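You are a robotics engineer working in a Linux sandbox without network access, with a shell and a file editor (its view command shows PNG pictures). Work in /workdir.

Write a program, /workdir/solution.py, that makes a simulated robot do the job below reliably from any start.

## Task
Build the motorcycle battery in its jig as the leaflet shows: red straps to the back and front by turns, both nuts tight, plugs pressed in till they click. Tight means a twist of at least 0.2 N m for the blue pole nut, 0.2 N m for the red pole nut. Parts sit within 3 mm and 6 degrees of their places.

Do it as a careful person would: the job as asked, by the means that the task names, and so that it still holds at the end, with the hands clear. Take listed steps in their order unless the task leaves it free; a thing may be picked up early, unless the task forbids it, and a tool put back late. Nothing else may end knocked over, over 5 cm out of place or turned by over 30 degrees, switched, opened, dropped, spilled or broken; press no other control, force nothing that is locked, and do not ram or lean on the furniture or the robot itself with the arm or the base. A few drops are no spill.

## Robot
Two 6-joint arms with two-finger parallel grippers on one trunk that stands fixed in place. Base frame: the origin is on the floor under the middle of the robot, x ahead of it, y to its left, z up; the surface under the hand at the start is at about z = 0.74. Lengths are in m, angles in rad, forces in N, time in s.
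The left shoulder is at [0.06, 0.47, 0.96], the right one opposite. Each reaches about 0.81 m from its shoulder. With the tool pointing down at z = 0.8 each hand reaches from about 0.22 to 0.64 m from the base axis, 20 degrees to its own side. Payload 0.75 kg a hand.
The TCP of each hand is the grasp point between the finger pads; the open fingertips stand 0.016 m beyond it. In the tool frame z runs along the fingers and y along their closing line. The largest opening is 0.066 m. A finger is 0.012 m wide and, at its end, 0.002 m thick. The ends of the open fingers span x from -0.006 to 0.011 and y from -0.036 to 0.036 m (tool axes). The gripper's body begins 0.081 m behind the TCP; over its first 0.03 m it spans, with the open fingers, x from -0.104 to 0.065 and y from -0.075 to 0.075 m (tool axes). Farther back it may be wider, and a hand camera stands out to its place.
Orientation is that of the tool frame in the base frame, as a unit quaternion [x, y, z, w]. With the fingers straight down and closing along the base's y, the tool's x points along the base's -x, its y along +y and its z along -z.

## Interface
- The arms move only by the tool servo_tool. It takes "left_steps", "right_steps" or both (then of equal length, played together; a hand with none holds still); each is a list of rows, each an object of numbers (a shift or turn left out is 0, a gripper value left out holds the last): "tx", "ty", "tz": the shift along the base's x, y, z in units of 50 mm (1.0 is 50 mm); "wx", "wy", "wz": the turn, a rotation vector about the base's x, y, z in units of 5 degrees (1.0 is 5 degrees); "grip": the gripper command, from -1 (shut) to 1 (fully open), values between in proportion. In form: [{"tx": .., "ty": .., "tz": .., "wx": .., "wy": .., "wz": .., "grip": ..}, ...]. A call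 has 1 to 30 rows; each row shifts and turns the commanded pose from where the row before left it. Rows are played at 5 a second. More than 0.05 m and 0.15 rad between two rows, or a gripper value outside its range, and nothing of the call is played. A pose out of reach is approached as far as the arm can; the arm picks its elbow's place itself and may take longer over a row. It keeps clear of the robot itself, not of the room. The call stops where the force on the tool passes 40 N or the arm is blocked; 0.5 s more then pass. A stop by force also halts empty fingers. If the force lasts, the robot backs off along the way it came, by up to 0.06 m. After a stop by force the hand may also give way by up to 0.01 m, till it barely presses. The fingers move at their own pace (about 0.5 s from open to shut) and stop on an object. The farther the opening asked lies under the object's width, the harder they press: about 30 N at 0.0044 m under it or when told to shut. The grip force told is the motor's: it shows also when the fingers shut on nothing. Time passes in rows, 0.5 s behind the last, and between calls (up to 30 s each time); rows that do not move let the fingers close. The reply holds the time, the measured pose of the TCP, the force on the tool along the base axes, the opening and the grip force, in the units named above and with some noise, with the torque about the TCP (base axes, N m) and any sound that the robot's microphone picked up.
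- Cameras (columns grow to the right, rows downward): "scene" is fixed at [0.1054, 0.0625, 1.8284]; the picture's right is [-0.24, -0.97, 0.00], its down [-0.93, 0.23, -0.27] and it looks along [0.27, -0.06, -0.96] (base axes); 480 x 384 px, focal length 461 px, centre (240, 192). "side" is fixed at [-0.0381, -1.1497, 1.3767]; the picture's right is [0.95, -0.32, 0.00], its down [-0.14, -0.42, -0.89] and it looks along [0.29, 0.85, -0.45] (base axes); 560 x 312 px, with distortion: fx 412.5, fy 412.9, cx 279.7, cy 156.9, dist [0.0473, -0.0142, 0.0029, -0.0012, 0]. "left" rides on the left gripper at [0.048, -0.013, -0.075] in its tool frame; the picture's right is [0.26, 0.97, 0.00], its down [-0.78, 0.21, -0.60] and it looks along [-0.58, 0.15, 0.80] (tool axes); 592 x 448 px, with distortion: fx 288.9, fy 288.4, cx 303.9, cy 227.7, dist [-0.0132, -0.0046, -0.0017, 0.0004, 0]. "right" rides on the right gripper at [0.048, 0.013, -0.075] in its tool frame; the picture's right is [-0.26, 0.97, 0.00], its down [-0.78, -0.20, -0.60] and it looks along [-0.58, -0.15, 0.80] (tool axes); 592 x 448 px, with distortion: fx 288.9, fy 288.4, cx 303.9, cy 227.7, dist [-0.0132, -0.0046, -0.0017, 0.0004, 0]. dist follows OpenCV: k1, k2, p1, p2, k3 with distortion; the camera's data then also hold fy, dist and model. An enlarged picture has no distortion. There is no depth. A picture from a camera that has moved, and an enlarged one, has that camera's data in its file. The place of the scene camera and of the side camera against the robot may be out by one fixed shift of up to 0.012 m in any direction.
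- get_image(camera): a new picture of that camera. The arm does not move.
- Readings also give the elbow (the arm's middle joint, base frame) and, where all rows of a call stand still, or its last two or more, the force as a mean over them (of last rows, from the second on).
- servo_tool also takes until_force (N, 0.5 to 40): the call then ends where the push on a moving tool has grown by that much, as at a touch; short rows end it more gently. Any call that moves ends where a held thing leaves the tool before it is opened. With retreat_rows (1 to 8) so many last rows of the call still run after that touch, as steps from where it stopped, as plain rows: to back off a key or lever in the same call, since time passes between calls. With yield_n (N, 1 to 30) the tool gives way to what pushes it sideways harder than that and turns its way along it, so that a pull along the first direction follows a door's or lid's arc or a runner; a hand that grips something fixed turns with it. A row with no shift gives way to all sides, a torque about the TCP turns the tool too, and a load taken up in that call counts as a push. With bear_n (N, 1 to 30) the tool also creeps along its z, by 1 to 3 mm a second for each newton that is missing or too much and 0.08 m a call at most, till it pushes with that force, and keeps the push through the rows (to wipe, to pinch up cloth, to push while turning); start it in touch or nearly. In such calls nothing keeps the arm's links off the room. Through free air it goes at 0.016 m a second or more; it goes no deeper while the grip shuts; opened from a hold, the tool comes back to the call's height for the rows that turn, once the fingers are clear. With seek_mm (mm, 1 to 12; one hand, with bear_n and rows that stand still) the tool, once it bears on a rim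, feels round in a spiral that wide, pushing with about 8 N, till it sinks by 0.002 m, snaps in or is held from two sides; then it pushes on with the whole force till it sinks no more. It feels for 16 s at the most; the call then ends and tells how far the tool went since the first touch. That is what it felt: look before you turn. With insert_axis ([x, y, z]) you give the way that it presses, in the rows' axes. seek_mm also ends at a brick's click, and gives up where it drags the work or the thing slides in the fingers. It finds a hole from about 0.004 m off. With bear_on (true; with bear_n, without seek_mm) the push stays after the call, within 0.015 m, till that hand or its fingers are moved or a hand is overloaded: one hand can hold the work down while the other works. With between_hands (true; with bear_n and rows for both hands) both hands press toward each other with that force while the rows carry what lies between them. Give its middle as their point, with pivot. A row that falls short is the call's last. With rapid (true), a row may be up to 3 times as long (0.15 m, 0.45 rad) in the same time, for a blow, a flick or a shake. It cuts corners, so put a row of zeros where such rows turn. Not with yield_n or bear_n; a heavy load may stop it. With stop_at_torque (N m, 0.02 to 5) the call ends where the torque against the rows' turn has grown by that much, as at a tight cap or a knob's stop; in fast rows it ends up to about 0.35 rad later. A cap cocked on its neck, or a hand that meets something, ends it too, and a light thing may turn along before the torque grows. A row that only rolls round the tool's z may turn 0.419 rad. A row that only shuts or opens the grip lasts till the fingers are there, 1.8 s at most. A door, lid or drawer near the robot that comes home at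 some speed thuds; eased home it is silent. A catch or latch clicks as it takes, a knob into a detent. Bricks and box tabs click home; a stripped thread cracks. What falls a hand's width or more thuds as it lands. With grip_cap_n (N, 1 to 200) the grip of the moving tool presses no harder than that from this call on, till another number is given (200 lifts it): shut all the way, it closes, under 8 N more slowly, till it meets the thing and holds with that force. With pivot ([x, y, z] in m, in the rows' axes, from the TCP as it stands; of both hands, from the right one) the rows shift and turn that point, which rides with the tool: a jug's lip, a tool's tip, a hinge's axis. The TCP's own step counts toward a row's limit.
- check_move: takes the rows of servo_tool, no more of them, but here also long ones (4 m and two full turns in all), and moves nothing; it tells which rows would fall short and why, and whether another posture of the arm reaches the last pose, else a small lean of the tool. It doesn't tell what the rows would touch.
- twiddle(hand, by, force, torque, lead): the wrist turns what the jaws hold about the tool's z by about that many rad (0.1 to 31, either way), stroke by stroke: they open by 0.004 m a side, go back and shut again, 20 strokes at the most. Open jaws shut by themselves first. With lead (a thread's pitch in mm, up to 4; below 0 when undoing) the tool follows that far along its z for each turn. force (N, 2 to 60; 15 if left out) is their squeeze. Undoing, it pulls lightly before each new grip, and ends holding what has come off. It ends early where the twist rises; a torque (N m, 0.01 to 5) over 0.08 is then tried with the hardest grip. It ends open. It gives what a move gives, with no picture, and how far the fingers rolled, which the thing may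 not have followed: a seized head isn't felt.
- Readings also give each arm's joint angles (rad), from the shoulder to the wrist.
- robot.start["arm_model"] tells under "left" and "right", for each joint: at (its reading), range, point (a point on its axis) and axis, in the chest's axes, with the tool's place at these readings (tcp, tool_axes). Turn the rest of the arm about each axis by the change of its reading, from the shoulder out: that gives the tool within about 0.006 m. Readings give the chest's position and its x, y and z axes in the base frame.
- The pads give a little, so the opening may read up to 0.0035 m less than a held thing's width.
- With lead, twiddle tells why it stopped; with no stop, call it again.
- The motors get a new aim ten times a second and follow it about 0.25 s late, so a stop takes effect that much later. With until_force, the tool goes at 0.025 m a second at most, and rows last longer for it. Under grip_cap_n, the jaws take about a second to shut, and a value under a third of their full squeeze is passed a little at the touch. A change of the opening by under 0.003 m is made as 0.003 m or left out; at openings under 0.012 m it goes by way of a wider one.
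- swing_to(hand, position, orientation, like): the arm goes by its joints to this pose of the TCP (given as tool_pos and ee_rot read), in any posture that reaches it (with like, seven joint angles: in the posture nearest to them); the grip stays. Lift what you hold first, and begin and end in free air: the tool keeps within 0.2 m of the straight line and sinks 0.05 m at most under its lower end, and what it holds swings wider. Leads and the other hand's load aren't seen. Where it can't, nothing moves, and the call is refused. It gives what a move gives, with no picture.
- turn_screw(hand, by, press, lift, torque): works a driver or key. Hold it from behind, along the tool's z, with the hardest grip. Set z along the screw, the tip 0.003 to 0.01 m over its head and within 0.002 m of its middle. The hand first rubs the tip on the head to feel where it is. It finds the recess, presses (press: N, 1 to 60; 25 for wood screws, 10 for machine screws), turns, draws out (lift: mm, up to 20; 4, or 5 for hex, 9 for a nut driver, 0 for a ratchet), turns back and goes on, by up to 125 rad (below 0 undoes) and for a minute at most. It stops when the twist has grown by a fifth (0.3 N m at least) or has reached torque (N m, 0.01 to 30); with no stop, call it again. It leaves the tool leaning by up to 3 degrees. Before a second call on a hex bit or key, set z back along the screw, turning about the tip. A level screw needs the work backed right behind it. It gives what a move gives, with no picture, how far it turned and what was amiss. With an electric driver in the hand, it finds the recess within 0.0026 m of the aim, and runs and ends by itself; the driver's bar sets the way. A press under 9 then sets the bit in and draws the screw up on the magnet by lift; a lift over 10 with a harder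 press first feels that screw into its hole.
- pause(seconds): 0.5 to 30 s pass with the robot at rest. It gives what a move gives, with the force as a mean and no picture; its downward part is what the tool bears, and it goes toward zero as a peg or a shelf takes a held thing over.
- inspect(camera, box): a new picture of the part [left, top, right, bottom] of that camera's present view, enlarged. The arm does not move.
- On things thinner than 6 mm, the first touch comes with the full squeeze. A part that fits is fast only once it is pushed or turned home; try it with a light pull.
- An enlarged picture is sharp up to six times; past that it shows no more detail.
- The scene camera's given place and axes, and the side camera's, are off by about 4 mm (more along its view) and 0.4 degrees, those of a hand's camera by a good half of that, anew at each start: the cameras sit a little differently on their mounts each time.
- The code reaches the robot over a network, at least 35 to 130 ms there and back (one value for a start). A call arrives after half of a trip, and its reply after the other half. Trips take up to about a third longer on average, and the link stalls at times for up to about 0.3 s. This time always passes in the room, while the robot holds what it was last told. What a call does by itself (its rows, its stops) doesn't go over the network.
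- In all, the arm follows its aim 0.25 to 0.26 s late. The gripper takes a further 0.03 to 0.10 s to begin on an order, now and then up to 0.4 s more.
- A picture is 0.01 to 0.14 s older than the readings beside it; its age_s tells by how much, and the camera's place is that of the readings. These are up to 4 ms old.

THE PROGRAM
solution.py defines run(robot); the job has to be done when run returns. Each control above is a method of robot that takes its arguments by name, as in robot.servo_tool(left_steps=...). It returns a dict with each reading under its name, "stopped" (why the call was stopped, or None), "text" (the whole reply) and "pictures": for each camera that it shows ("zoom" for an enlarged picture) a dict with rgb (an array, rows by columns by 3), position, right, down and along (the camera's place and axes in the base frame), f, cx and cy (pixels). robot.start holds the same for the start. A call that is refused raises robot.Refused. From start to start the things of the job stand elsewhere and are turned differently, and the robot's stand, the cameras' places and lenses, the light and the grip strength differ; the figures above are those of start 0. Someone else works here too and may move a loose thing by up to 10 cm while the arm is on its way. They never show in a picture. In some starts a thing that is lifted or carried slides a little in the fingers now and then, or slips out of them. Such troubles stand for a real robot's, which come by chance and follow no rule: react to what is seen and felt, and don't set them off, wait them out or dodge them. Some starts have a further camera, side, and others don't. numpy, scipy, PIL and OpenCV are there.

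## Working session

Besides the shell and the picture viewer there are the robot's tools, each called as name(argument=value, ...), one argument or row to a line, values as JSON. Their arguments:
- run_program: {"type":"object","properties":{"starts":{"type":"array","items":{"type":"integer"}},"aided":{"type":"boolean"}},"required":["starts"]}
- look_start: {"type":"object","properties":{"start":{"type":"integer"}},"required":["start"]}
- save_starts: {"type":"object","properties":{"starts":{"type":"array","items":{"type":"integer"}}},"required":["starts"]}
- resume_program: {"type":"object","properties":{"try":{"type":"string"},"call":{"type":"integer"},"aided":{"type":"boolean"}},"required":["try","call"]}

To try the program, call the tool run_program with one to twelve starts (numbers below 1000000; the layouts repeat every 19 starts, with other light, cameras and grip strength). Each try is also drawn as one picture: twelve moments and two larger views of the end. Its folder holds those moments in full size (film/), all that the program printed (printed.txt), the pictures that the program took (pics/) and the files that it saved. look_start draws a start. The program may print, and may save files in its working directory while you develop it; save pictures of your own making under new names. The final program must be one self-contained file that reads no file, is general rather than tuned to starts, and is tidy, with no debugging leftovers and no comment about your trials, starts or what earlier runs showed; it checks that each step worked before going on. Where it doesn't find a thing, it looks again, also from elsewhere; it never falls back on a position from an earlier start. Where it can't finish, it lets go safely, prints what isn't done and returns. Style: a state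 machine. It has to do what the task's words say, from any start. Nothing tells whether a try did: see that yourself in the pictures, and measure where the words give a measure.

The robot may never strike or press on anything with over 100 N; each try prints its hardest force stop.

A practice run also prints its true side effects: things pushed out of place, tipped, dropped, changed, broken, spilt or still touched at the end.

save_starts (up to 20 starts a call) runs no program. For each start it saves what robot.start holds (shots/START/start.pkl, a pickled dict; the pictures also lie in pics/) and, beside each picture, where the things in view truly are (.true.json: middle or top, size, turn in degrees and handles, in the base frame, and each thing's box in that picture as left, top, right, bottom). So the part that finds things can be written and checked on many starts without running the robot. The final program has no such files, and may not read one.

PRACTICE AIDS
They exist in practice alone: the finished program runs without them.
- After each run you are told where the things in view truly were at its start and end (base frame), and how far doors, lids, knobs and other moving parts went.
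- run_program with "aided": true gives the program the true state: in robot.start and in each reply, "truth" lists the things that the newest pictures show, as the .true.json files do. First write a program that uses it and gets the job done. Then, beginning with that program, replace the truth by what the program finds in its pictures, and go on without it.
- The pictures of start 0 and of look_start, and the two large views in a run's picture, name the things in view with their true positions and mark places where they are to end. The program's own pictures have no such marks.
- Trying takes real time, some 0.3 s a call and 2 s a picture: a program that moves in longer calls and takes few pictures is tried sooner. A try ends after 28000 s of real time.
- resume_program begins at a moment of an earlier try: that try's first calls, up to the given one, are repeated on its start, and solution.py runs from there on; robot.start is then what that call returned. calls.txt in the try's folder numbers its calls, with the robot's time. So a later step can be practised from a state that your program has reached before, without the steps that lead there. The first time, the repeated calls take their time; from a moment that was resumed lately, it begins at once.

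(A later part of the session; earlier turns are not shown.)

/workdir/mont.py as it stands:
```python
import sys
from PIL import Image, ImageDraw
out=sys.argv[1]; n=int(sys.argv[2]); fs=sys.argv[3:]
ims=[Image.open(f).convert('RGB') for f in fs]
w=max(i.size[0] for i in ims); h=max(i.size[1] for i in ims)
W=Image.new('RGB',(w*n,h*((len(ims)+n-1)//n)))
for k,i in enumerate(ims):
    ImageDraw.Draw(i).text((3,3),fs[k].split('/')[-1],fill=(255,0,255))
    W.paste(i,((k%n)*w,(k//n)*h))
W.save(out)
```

```bash
cd /workdir; ls; ls dev runs; cat dev/base.py
```

```text
dev
mont.py
pics
runs
shots
solution.py
start0
dev:
ba1.py
base.py
cal1.pkl
cal1.py
cal2.pkl
cal2.py
cal3.py
e1.py
e2.py
e3.py
fr.py
refine.py
t.py
vis0.py

runs:
002_start8
003_start16
004_start0
005_start0
006_start0
006_start11
006_start15
006_start6
007_start6
import numpy as np, time, pickle
from scipy.spatial.transform import Rotation as Rot
np.set_printoptions(precision=4, suppress=True, linewidth=200)
SIDE={'left':-1,'right':1}
L1,L2,L3,OFF=np.hypot(0.3,0.06),0.3,0.1997,np.arctan2(0.06,0.3)
def rx(a): c,s=np.cos(a),np.sin(a); return np.array([[1,0,0],[0,c,-s],[0,s,c]])
def ry(a): c,s=np.cos(a),np.sin(a); return np.array([[c,0,s],[0,1,0],[-s,0,c]])
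def rz(a): c,s=np.cos(a),np.sin(a); return np.array([[c,-s,0],[s,c,0],[0,0,1]])
def shoulder(h): return np.array([0.06,-0.47*SIDE[h],0.96])
def fk(h,q):
    s=SIDE[h]; A=rz(s*q[0])
    e=shoulder(h)+A@ry(q[1]+OFF)[:,2]*L1
    B=A@ry(q[1]+q[2]); w=e+B[:,2]*L2
    R=B@rz(s*q[3])@ry(q[4])@rz(s*q[5])
    return w+R[:,2]*L3,R
def ik(h,p,R):
    s=SIDE[h]; w=p-R[:,2]*L3-shoulder(h); d=np.linalg.norm(w)
    if d>L1+L2-1e-4: return None
    hd=np.arctan2(w[1],w[0])
    a=np.arctan2(np.hypot(w[0],w[1]),w[2])
    b=np.arccos((L1**2+d*d-L2**2)/(2*L1*d)); c=np.arccos((L2**2+d*d-L1**2)/(2*L2*d))
    q1=a-b-OFF; q2=a+c-q1
    M=(rz(hd)@ry(q1+q2)).T@R
    return np.array([s*hd,q1,q2,s*np.arctan2(M[1,2],M[0,2]),np.arccos(np.clip(M[2,2],-1,1)),s*np.arctan2(M[2,1],-M[2,0])])
DOWN=ry(np.pi)
def rv(R): return Rot.from_matrix(R).as_rotvec()
def Rv(v): return Rot.from_rotvec(v).as_matrix()
def row(d,w,grip=None):
    a=np.array(d)/0.05; b=np.degrees(w)/5
    r=dict(tx=float(a[0]),ty=float(a[1]),tz=float(a[2]),wx=float(b[0]),wy=float(b[1]),wz=float(b[2]))
    if grip is not None: r['grip']=float(grip)
    return r
class Bot:
    def __init__(s,robot):
        s.robot=robot; s.r=robot.start; s.log=[]; s.pics=[]
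        s.cmd={h:s.pose(h) for h in SIDE}
    def pose(s,h): return np.array(s.r[h+'_tool_pos']),Rot.from_quat(s.r[h+'_ee_rot']).as_matrix()
    def q(s,h): return np.delete(np.array(s.r[h+'_joint angles']),2)
    def play(s,h,poses,grip=None,**k):
        rows=[]; p0,R0=s.cmd[h]
        for p,R in poses:
            rows.append(row(p-p0,rv(R@R0.T),grip)); p0,R0=p,R
        for i in range(0,len(rows),30):
            s.r=s.robot.servo_tool(**{h+'_steps':rows[i:i+30]},**k)
            if s.r['stopped']: print('STOP',s.r['stopped']); break
        s.cmd[h]=(p0,R0)
        s.log.append(dict(h=h,cmd=s.cmd[h],r={k:v for k,v in s.r.items() if k not in('pictures','truth')}))
        return s.r
    def go(s,h,p,R,grip=None,step=0.03,**k):
        p0,R0=s.cmd[h]; p=np.array(p,float); w=rv(R@R0.T)
        n=max(1,int(np.ceil(max(np.linalg.norm(p-p0)/step,np.linalg.norm(w)/0.13))))
        return s.play(h,[(p0+(p-p0)*t,Rv(w*t)@R0) for t in np.arange(1,n+1)/n],grip,**k)
    def pic(s,cam,box=None,tag=''):
        r=s.robot.get_image(camera=cam) if box is None else s.robot.inspect(camera=cam,box=[int(b) for b in box])
        p=dict(r['pictures']['zoom' if box is not None else cam]); p['cam']=cam; p['tag']=tag; p['truth']=r.get('truth')
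        p['r']={k:v for k,v in s.r.items() if k not in('pictures','truth')}
        s.pics.append(p); return p
    def save(s): pickle.dump(dict(log=s.log,pics=s.pics),open('data.pkl','wb'))
def project(P,X):
    d=np.atleast_2d(X)-P['position']; z=d@P['along']
    return np.stack([P['cx']+P['f']*(d@P['right'])/z,P['cy']+P.get('fy',P['f'])*(d@P['down'])/z],1)
def aim(h,target,yaw,lean,dist,off=0.3):
    "tool pose whose camera sees target at dist, off rad from tool z toward the fingers"
    R=rz(yaw)@ry(-lean)@DOWN
    cam=np.array([0.048,0.013*SIDE[h],-0.075]); d=np.array([-np.sin(off),-0.08*SIDE[h],np.cos(off)])
    return np.array(target)-R@(cam+d*dist),R
```

```bash
cd /workdir; cat dev/vis0.py; cat dev/cal3.py
```

```text
import cv2
from scipy.spatial import ConvexHull
from scipy.ndimage import gaussian_filter1d
from base import *
def frame(R=None,p=(0,0,0)):
    T=np.eye(4); T[:3,3]=p
    if R is not None: T[:3,:3]=R
    return T
def inv(T): return frame(T[:3,:3].T,-T[:3,:3].T@T[:3,3])
def apply(T,X): return np.asarray(X)@T[:3,:3].T+T[:3,3]
def twist(x): return frame(Rv(x[3:]),x[:3])
def untwist(T): return np.r_[T[:3,3],rv(T[:3,:3])]
ANY,BRIGHT,DARK,RED,BLUE,YELLOW,GREEN,OFFMAT=range(8)
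def channels(rgb):
    r,g,b=rgb[...,0],rgb[...,1],rgb[...,2]; s=r+g+b+0.2
    lum=0.35*np.log(s); green=(g-0.5*(r+b))/s
    return np.stack([lum,lum,-lum,(r-np.maximum(g,b))/s,(b-r)/s,1.3*(0.65*r+0.35*g-b)/s,2*green,-2*green],-1)
class Solid:
    def __init__(s,points):
        s.points=np.array(points,float); e=ConvexHull(s.points).equations
        s.planes=e[np.unique(np.round(e,5),axis=0,return_index=True)[1]]
    def hides(s,X,eye,grow=0.0):
        a=X@s.planes[:,:3].T+s.planes[:,3]-grow; b=s.planes[:,:3]@eye+s.planes[:,3]-grow
        with np.errstate(divide='ignore',invalid='ignore'): t=a/(a-b)
        enter=np.where(a>0,np.where(b>0,2,t),0).max(1); leave=np.where((b>0)&(a<=0),t,1).min(1)
        return enter<leave
def box(lo,hi): return Solid([[x,y,z] for x in(lo[0],hi[0]) for y in(lo[1],hi[1]) for z in(lo[2],hi[2])])
def prism(x,y,r,z0,z1,n=12):
    a=np.arange(n)*2*np.pi/n
    return Solid([[x+r*np.cos(t),y+r*np.sin(t),z] for t in a for z in(z0,z1)])
class Shape:
    def __init__(s): s.rows=[]; s.solids=[]; s.barrels=[]
    def line(s,a,b,inward,kind,step=0.003,n=None):
        a,b=np.array(a,float),np.array(b,float); L=np.linalg.norm(b-a); n=n or max(2,int(L/step))
        for t in (np.arange(n)+1)/(n+1): s.rows.append(np.r_[a+(b-a)*t,(b-a)/L,inward,kind])
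    def rect(s,lo,hi,z,kind,n=(None,None)):
        (x0,y0),(x1,y1)=lo,hi
        s.line([x0,y0,z],[x0,y1,z],[1,0,0],kind,n=n[1]); s.line([x1,y0,z],[x1,y1,z],[-1,0,0],kind,n=n[1])
        s.line([x0,y0,z],[x1,y0,z],[0,1,0],kind,n=n[0]); s.line([x0,y1,z],[x1,y1,z],[0,-1,0],kind,n=n[0])
    def circle(s,c,r,kind,n=16,u=(1,0,0),v=(0,1,0)):
        u,v=np.array(u),np.array(v)
        for a in np.arange(n)*2*np.pi/n:
            d=u*np.cos(a)+v*np.sin(a); s.rows.append(np.r_[np.array(c)+r*d,v*np.cos(a)-u*np.sin(a),-d,kind])
    def uprights(s,lo,hi,kind,n=None):
        for x,sx in((lo[0],1),(hi[0],-1)):
            for y,sy in((lo[1],1),(hi[1],-1)): s.line([x,y,lo[2]],[x,y,hi[2]],[sx,sy,0],kind,n=n)
    def samples(s,eye):
        E=np.array(s.rows); return E
    def visible(s,E,eye):
        X=E[:,:3]; d=eye-X; X=X+0.0007*d/np.linalg.norm(d,axis=1,keepdims=True)
        ok=np.ones(len(X),bool)
        for so in s.solids: ok&=~so.hides(X,eye,-0.00015)
        return ok
def finger(sign,opening):
    pts=[]
    for z,x0,x1,t in((0.016,-0.006,0.007,0.002),(-0.032,-0.026,0.029,0.02),(-0.05,-0.031,0.031,0.022),(-0.08,-0.022,0.022,0.022)):
        pts+=[[x,sign*(opening/2+y),z] for x in(x0,x1) for y in(0,t)]
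    return Solid(pts)
class View:
    def __init__(s,P):
        s.K=np.array([P['f'],P.get('fy',P['f'])]); s.c=np.array([P['cx'],P['cy']])-0.5; rgb=P['rgb']
        if 'dist' in P: rgb=cv2.undistort(rgb,np.array([[s.K[0],0,s.c[0]],[0,s.K[1],s.c[1]],[0,0,1]]),np.array(P['dist'],float))
        s.rgb=rgb; s.img=rgb.astype(np.float32)/255; s.size=np.array(rgb.shape[1::-1])
        u,_,v=np.linalg.svd(np.c_[P['right'],P['down'],P['along']]); s.T=frame(u@v,P['position']); s.blockers=[]
        h=P['cam']
        if h in SIDE:
            s.read=frame(Rot.from_quat(P['r'][h+'_ee_rot']).as_matrix(),P['r'][h+'_tool_pos']); s.mount=inv(s.read)@s.T
            s.blockers=[(inv(s.mount),finger(k,P['r'][h+'_opening']),0.003) for k in(-1,1)]
    def px(s,X): return X[...,:2]/X[...,2:]*s.K+s.c
    def edges(s,shape,T):
        eye=inv(T)[:3,3]; E=shape.samples(eye); ok=shape.visible(E,eye)
        X=apply(T,E[:,:3]); u=s.px(X); ok&=(X[:,2]>0.02)&(u>4).all(1)&(u<s.size-5).all(1)
        for B,so,g in s.blockers:
            Bi=inv(B); ok&=~so.hides(apply(Bi,X),Bi[:3,3],g)
        return ok,E
    def normals(s,E,T):
        X=apply(T,E[:,:3]); u=s.px(X); t=s.px(X+1e-4*E[:,3:6]@T[:3,:3].T)-u; t/=np.linalg.norm(t,axis=1,keepdims=True)+1e-12
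        n=np.c_[-t[:,1],t[:,0]]; w=s.px(X+1e-4*E[:,6:9]@T[:3,:3].T)-u
        return X,u,n*np.where((n*w).sum(1)<0,-1,1)[:,None]
    def match(s,u,n,kind,reach):
        k=np.arange(-np.ceil(reach)-4,np.ceil(reach)+5,1.0); t=np.c_[-n[:,1],n[:,0]]; prof=0
        for o in(-1.5,0,1.5):
            m=(u[:,None]+n[:,None]*k[None,:,None]+o*t[:,None]).astype(np.float32)
            prof=prof+cv2.remap(s.img,m[...,0],m[...,1],cv2.INTER_LINEAR,borderMode=cv2.BORDER_REPLICATE)/3
        G=gaussian_filter1d(channels(prof),0.9,axis=1,order=1,mode='nearest')
        G[...,ANY]=np.sqrt(G[...,ANY]**2+0.5*(G[...,RED]**2+G[...,BLUE]**2+G[...,GREEN]**2))
        g=G[np.arange(len(u)),:,kind]
        peak=np.zeros_like(g,bool); peak[:,1:-1]=(g[:,1:-1]>=g[:,:-2])&(g[:,1:-1]>g[:,2:])&(g[:,1:-1]>0.004)
        sc=np.where(peak&(np.abs(k)<=reach+1),np.sqrt(np.clip(g,0,0.06))*np.exp(-(k/reach)**2),0)
        j=np.clip(sc.argmax(1),1,len(k)-2); i=np.arange(len(u)); a,b,c=g[i,j-1],g[i,j],g[i,j+1]
        d=k[j]+np.clip(0.5*(a-c)/np.minimum(a-2*b+c,-1e-9),-1,1)
        return d,np.where(sc[i,j]>0,np.clip(b/0.02,0,1),0)
    def shifts(s,shape,T,reach,rolls=(0,),scales=(1,),top=3):
        ok,E=s.edges(shape,T); E=E[ok][::max(1,ok.sum()//350)]
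        if len(E)<10: return []
        X,u,n=s.normals(E,T); k=max(1,int(round(reach/20))); kind=E[:,9].astype(int)
        C=channels(cv2.GaussianBlur(s.img,(0,0),max(1.0,0.7*k))[::k,::k]); gy,gx=np.gradient(C,axis=(0,1))
        m=int(reach/k); pad=((2*m+40,)*2,(2*m+40,)*2,(0,0)); gx,gy=np.pad(gx,pad),np.pad(gy,pad)
        o=np.arange(-m,m+1); mid=u.mean(0); out=[]
        for a in rolls:
            for z in scales:
                R=rz(a)[:2,:2]; v=np.int32(np.round(((u-mid)@R.T*z+mid)/k))+2*m+40; w=n@R.T; S=0
                for (x,y),(nx,ny),c in zip(v,w,kind):
                    g=nx*gx[y-m:y+m+1,x-m:x+m+1,c]+ny*gy[y-m:y+m+1,x-m:x+m+1,c]
                    S=S+np.clip(np.abs(g) if c==ANY else g,-0.01,0.03)
                S=S.astype(np.float32)
                for y,x in zip(*np.nonzero(S==cv2.dilate(S,np.ones((5,5))))): out.append((S[y,x],a,z,np.array([o[x],o[y]])*k))
        out.sort(key=lambda e:-e[0]); res=[]; seen=[]; Xm=X.mean(0)
        for sc,a,z,d in out:
            if any(np.linalg.norm(d-e)<4*k for e in seen): continue
            seen.append(d); r0=Xm/np.linalg.norm(Xm); r1=np.r_[(s.px(Xm)+d-s.c)/s.K,1]; r1/=np.linalg.norm(r1)
            res.append(frame(Rv(np.cross(r0,r1)))@frame(Rv(r0*a),Xm*(1/z-1))@T)
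            if len(res)==top: break
        return res
    def fit(s,shape,T,prior=None,reaches=(8,6,4,3,2,2)):
        "T: object in camera; prior: (T0,pivot frame in camera,sigma6)"
        for it,reach in enumerate(reaches):
            if it in(0,2): ok,E=s.edges(shape,T); E=E[ok]
            if len(E)<8: return T,0,None
            X,u,n=s.normals(E,T); d,w=s.match(u,n,E[:,9].astype(int),reach)
            g=np.c_[n*s.K/X[:,2:],-(n*s.K*X[:,:2]).sum(1)/X[:,2]**2]; J=np.c_[g,np.cross(X,g)]; x=np.zeros(6)
            P=np.eye(6)*1e-6; r0=np.zeros(6)
            if prior is not None:
                T0,F,sig=prior; Fi=inv(F); p=F[:3,3]; A=np.zeros((6,6)); A[:3,:3]=A[3:,3:]=Fi[:3,:3]
                A[:3,3:]=Fi[:3,:3]@np.array([[0,p[2],-p[1]],[-p[2],0,p[0]],[p[1],-p[0],0]])
                P=A/sig[:,None]; r0=untwist(Fi@T@inv(T0)@F)/sig
            for c in(reach,reach*0.5,max(0.6,reach*0.25)):
                ww=w/(1+((d-J@x)/c)**2)**2*0.3
                H=J.T@(J*ww[:,None])+P.T@P; x=np.linalg.solve(H,J.T@(ww*d)-P.T@r0)
            T=twist(x)@T
        r=d-J@x; s.last=(E,u+n*d[:,None],n,w*(np.abs(r)<1.2),r)
        return T,np.sum(w*np.exp(-(r/1.0)**2))/len(E),H
    def draw(s,shape,T,im=None):
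        im=s.rgb.copy() if im is None else im; ok,E=s.edges(shape,T)
        for p in s.px(apply(T,E[ok,:3])): cv2.circle(im,tuple(np.int32(np.round(p*16))),14,(255,0,255),-1,cv2.LINE_AA,4)
        return im
def sheet(tiles,n,path):
    H=max(t.shape[0] for t in tiles); W=max(t.shape[1] for t in tiles)
    tiles=[np.pad(t,((0,H-t.shape[0]),(0,W-t.shape[1]),(0,0))) for t in tiles]
    while len(tiles)%n: tiles.append(tiles[0]*0)
    cv2.imwrite(path,np.vstack([np.hstack(tiles[i:i+n]) for i in range(0,len(tiles),n)])[...,::-1])
CP=dict(W=.074,L=.142,H=.104,pitch=.023,cw=.021,cl=.069,pW=.124,pL=.2,pz=.004,sy=.053,sz=.068,sr=.0095,by=.043,bw=.011,bd=.013,bz=.024,ew=.024,ed=.013)
def case_shape(p,solids=True):
    s=Shape(); W,L,H=p['W']/2,p['L']/2,p['H']
    s.rect((-W,-L),(W,L),H,BRIGHT,(24,46))
    for i in range(6):
        y=(2.5-i)*p['pitch']; s.rect((-p['cl']/2,y-p['cw']/2),(p['cl']/2,y+p['cw']/2),H,DARK,(14,4))
    s.uprights((-W,-L,0.03),(W,L,H),ANY,20)
    s.rect((-p['pW']/2,-p['pL']/2),(p['pW']/2,p['pL']/2),p['pz'],BRIGHT,(30,50))
    for k,c in((1,BLUE),(-1,RED)): s.circle((-W,k*p['sy'],p['sz']),p['sr'],c,16,(0,1,0),(0,0,1))
    if solids:
        s.solids=[box((-W,-L,0),(W,L,H))]
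        for kx in(-1,1):
            for ky in(-1,1): s.solids.append(box((kx*W,ky*p['by']-p['bw'],0),(kx*(W+p['bd']),ky*p['by']+p['bw'],p['bz'])))
            s.solids.append(box((-p['ew'],kx*L,0),(p['ew'],kx*(L+p['ed']),p['bz'])))
    return s
from vis0 import *
from scipy.optimize import least_squares
out=pickle.load(open('cal2.pkl','rb'))
XY={11:(.46,.03),15:(.41,-.07),6:(.41,.08)}
def joints(h,q):
    s=SIDE[h]; A=rz(s*q[0]); S=shoulder(h)
    e=S+A@ry(q[1]+OFF)[:,2]*L1; B=A@ry(q[1]+q[2]); w=e+B[:,2]*L2; C=B@rz(s*q[3]); R=C@ry(q[4])@rz(s*q[5])
    return np.array([S,S,e,w,w,w]),np.array([[0,0,s],A[:,1],A[:,1],s*B[:,2],C[:,1],s*R[:,2]]),w+R[:,2]*L3,R
def grav(h,q,com=(-0.012,0,-0.12)):
    P,A,p,R=joints(h,q); g=np.array([0,0,-9.81]); t=np.zeros(6)
    for m,c,n in((0.8,(P[1]+P[2])/2*0+P[1]+(P[2]-P[1])*.7,2),(0.7,P[2]+(P[3]-P[2])*.6,3),(0.75,p+R@np.array(com),6)):
        t[:n]+=(np.cross(c-P[:n],m*g)*A[:n]).sum(1)
    return t
if __name__=='__main__':
  for st in out:
    for h in SIDE:
        O=[o for o in out[st] if o['h']==h]; W=frame(None,(*XY[st],.74))
        M=np.mean([o['mount'] for o in O],0); u,_,v=np.linalg.svd(M[:3,:3]); M[:3,:3]=u@v
        for o in O: o['true']=W@inv(o['T'])@inv(M); o['g']=grav(h,o['q'])
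        def res(x,mode):
            r=[]
            for o in O:
                dq=x[:6].copy()
                if mode>=1: dq+=x[15:21]*o['g']
                if mode>=2: dq+=x[21:27]*np.tanh(o['g']/0.03)
                p,R=fk(h,o['q']+dq); T=frame(R,p+x[12:15])@twist(x[6:12])
                r.append(np.r_[(o['true'][:3,3]-T[:3,3])/0.001,rv(o['true'][:3,:3]@T[:3,:3].T)/0.005])
            return np.array(r)
        sig=np.r_[[.05]*6,[.003]*3,[.005]*3,[.02]*3,[.02]*6,[.02]*6]
        for mode in(0,1,2):
            s=least_squares(lambda x:np.r_[res(x,mode).ravel(),x/sig],np.zeros(27),loss='soft_l1'); r=res(s.x,mode)
            print(st,h,mode,'rms mm',np.round(r[:,:3].std(0),2),'deg',np.round(np.degrees(r[:,3:].std(0)*.005),2))
        print('   off',np.round(np.degrees(s.x[:6]),1),'mnt',np.round(s.x[6:9]*1e3,1),np.round(np.degrees(s.x[9:12]),1),'base',np.round(s.x[12:15]*1e3,1),'c',np.round(np.degrees(s.x[15:21]),2),'b',np.round(np.degrees(s.x[21:]),2))
```

```bash
cd /workdir; ls runs/005_start0 runs/005_start0/pics start0/pics shots/0 shots/0/pics; cat start0/pics/000_scene.json; python3 -c "
import json
t=json.load(open('shots/0/pics/000_scene.true.json')) if __import__('os').path.exists('shots/0/pics/000_scene.true.json') else None
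print(json.dumps(t)[:3500])"
```

```text
runs/005_start0:
calls.txt
data.pkl
film
film.png
pics
printed.txt
solution.py

runs/005_start0/pics:
000_left.json
000_left.png
000_right.json
000_right.png
000_scene.json
000_scene.png
000_side.json
000_side.png
006_left.json
006_left.png
007_zoom.json
007_zoom.png
011_left.json
011_left.png
012_zoom.json
012_zoom.png
017_left.json
017_left.png
018_zoom.json
018_zoom.png
023_left.json
023_left.png
024_zoom.json
024_zoom.png
029_left.json
029_left.png
030_zoom.json
030_zoom.png
035_left.json
035_left.png
036_zoom.json
036_zoom.png
040_left.json
040_left.png
041_zoom.json
041_zoom.png
046_left.json
046_left.png
047_zoom.json
047_zoom.png
052_left.json
052_left.png
053_zoom.json
053_zoom.png
058_left.json
058_left.png
059_zoom.json
059_zoom.png
064_left.json
064_left.png
065_zoom.json
065_zoom.png
071_right.json
071_right.png
072_zoom.json
072_zoom.png
077_right.json
077_right.png
078_zoom.json
078_zoom.png
083_right.json
083_right.png
084_zoom.json
084_zoom.png
089_right.json
089_right.png
090_zoom.json
090_zoom.png
095_right.json
095_right.png
096_zoom.json
096_zoom.png
101_right.json
101_right.png
102_zoom.json
102_zoom.png
107_right.json
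107_right.png
108_zoom.json
108_zoom.png
113_right.json
113_right.png
114_zoom.json
114_zoom.png
119_right.json
119_right.png
120_zoom.json
120_zoom.png
125_right.json
125_right.png
126_zoom.json
126_zoom.png
130_right.json
130_right.png
132_zoom.json
132_zoom.png
136_right.json
136_right.png
137_zoom.json
137_zoom.png

shots/0:
pics
start.pkl

shots/0/pics:
000_left.json
000_left.png
000_left.true.json
000_right.json
000_right.png
000_right.true.json
000_scene.json
000_scene.png
000_scene.true.json
000_side.json
000_side.png
000_side.true.json

start0/pics:
000_left.json
000_left.png
000_right.json
000_right.png
000_scene.json
000_scene.png
000_side.json
000_side.png
{"position": [0.1054, 0.0625, 1.8284], "right": [-0.2356, -0.9719, 0.0], "down": [-0.9348, 0.2266, -0.2736], "along": [0.2659, -0.0644, -0.9619], "f": 461.0, "cx": 240.0, "cy": 192.0, "age_s": 0.117}{"time_s": 0.0, "things": [{"name": "minus end group", "centre": [0.39, 0.302, 0.816], "size": [0.018, 0.066, 0.141], "yaw": -90.0, "tilt": 0, "foot_top_z": [0.746, 0.887], "box": [92, 206, 114, 240]}, {"name": "small plate group", "centre": [0.39, 0.41, 0.8], "size": [0.018, 0.066, 0.108], "yaw": -90.0, "tilt": 0, "foot_top_z": [0.746, 0.854], "box": [42, 217, 68, 252]}, {"name": "small plate group", "centre": [0.39, 0.23, 0.8], "size": [0.018, 0.066, 0.108], "yaw": -90.0, "tilt": 0, "foot_top_z": [0.746, 0.854], "box": [125, 199, 141, 221]}, {"name": "small plate group", "centre": [0.39, 0.338, 0.8], "size": [0.018, 0.066, 0.108], "yaw": -90.0, "tilt": 0, "foot_top_z": [0.746, 0.854], "box": [76, 210, 99, 245]}, {"name": "small plate group", "centre": [0.39, 0.266, 0.8], "size": [0.018, 0.066, 0.108], "yaw": -90.0, "tilt": 0, "foot_top_z": [0.746, 0.854], "box": [109, 202, 127, 231]}, {"name": "plus end group",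 "centre": [0.39, 0.374, 0.816], "size": [0.018, 0.066, 0.141], "yaw": 90.0, "tilt": 0, "foot_top_z": [0.746, 0.887], "box": [58, 213, 84, 248]}, {"name": "small battery cover", "centre": [0.424, -0.155, 0.758], "size": [0.148, 0.081, 0.036], "yaw": -174.0, "tilt": 0, "foot_top_z": [0.74, 0.776], "box": [266, 138, 320, 206]}, {"name": "post seal", "centre": [0.257, 0.112, 0.744], "size": [0.021, 0.021, 0.008], "yaw": -129.0, "tilt": 0, "foot_top_z": [0.74, 0.748], "box": [196, 260, 205, 269]}, {"name": "terminal bush", "centre": [0.246, -0.205, 0.744], "size": [0.017, 0.017, 0.009], "yaw": 84.0, "tilt": 0, "foot_top_z": [0.74, 0.749], "box": [328, 234, 336, 242]}, {"name": "post seal", "centre": [0.337, -0.44, 0.744], "size": [0.021, 0.021, 0.008], "yaw": 69.0, "tilt": 0, "foot_top_z": [0.74, 0.748], "box": [408, 177, 417, 185]}, {"name": "terminal bush", "centre": [0.519, 0.029, 0.744], "size": [0.017, 0.017, 0.009], "yaw": -179.0, "tilt": 0, "foot_top_z": [0.74, 0.749]}, {"name": "blue pole nut", "centre": [0.377, -0.248, 0.747], "size": [0.025, 0.025, 0.015], "yaw": 30.0, "tilt": 0, "foot_top_z": [0.74, 0.755], "box": [328, 177, 339, 185]}, {"name": "red pole nut", "centre": [0.306, -0.234, 0.747], "size": [0.025, 0.025, 0.015], "yaw": -73.0, "tilt": 0, "foot_top_z": [0.74, 0.755], "box": [331, 206, 342, 217]}, {"name": "filler plug", "centre": [0.294, -0.313, 0.759], "size": [0.018, 0.018, 0.024], "yaw": -90.0, "tilt": 0, "foot_top_z": [0.747, 0.771], "box": [367, 203, 376, 211]}, {"name": "filler plug", "centre": [0.33, -0.313, 0.759], "size": [0.018, 0.018, 0.024], "yaw": -90.0, "tilt": 0, "foot_top_z": [0.747, 0.771], "box": [362, 188, 371, 197]}, {"name": "filler plug", "centre": [0.366, -0.313, 0.759], "size": [0.018, 0.018, 0.024], "yaw": -90.0, "tilt": 0, "foot_top_z":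 [0.747, 0.771], "box": [358, 174, 366, 183]}]}
```

View /workdir/start0/pics/000_scene.png

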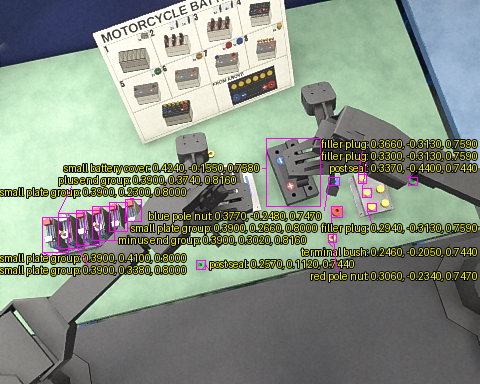

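```bash
cd /workdir; cat dev/e1.py; P=runs/005_start0/pics; python3 mont.py pics/m1.png 3 $P/006_left.png $P/023_left.png $P/040_left.png $P/046_left.png $P/052_left.png $P/058_left.png $P/064_left.png $P/041_zoom.png $P/059_zoom.png; python3 mont.py pics/m2.png 3 $P/071_right.png $P/077_right.png $P/083_right.png $P/089_right.png $P/095_right.png $P/101_right.png $P/107_right.png $P/113_right.png $P/119_right.png $P/125_right.png $P/130_right.png $P/136_right.png
```

```text
def run(robot):
    b=Bot(robot)
    for h in SIDE: print(h,b.q(h),ik(h,*b.pose(h)),fk(h,b.q(h))[0],b.pose(h)[0])
    def views(h,T,lst,tag,half=0.1):
        for yaw,lean,dist in lst:
            p,R=aim(h,T,np.radians(yaw),np.radians(lean),dist)
            q=ik(h,p,R); print(tag,yaw,lean,dist,p,q)
            if q is None or abs(q[5])>3 or q[4]>2.15: continue
            p0,R0=b.cmd[h]
            b.go(h,[p0[0],p0[1],max(p0[2],0.98)],R0)
            b.go(h,[p[0],p[1],max(p[2],0.98)],R)
            b.go(h,p,R)
            P=b.pic(h,tag=tag)
            u=project(P,T)[0]; w=289*half/dist
            b.pic(h,[max(0,u[0]-w),max(0,u[1]-w*.75),min(592,u[0]+w),min(448,u[1]+w*.75)],tag=tag)
    b.go('right',[0.25,-0.45,1.0],DOWN)
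    views('left',[0.39,0.02,0.83],[(0,-15,0.24),(0,15,0.23),(0,40,0.26),(-60,0,0.22),(-90,20,0.25),(-150,0,0.24),(60,0,0.24)],'case',0.11)
    views('left',[0.39,0.34,0.85],[(0,-15,0.2),(0,20,0.2),(0,45,0.22),(-90,0,0.2),(90,0,0.2),(150,0,0.2)],'rack',0.07)
    b.go('left',[0.3,0.3,1.0],DOWN)
    views('right',[0.424,-0.155,0.76],[(0,-15,0.2),(0,20,0.2),(45,35,0.2),(90,0,0.2),(90,35,0.2),(-60,0,0.2)],'cover',0.1)
    views('right',[0.33,-0.33,0.76],[(0,-15,0.16),(30,20,0.16),(45,45,0.16)],'tray',0.07)
    views('right',[0.28,-0.22,0.75],[(0,-15,0.14),(30,20,0.14),(45,45,0.14)],'nut',0.055)
    views('right',[0.337,-0.44,0.75],[(0,-15,0.13),(0,35,0.13)],'seal',0.04)
    b.save()
```

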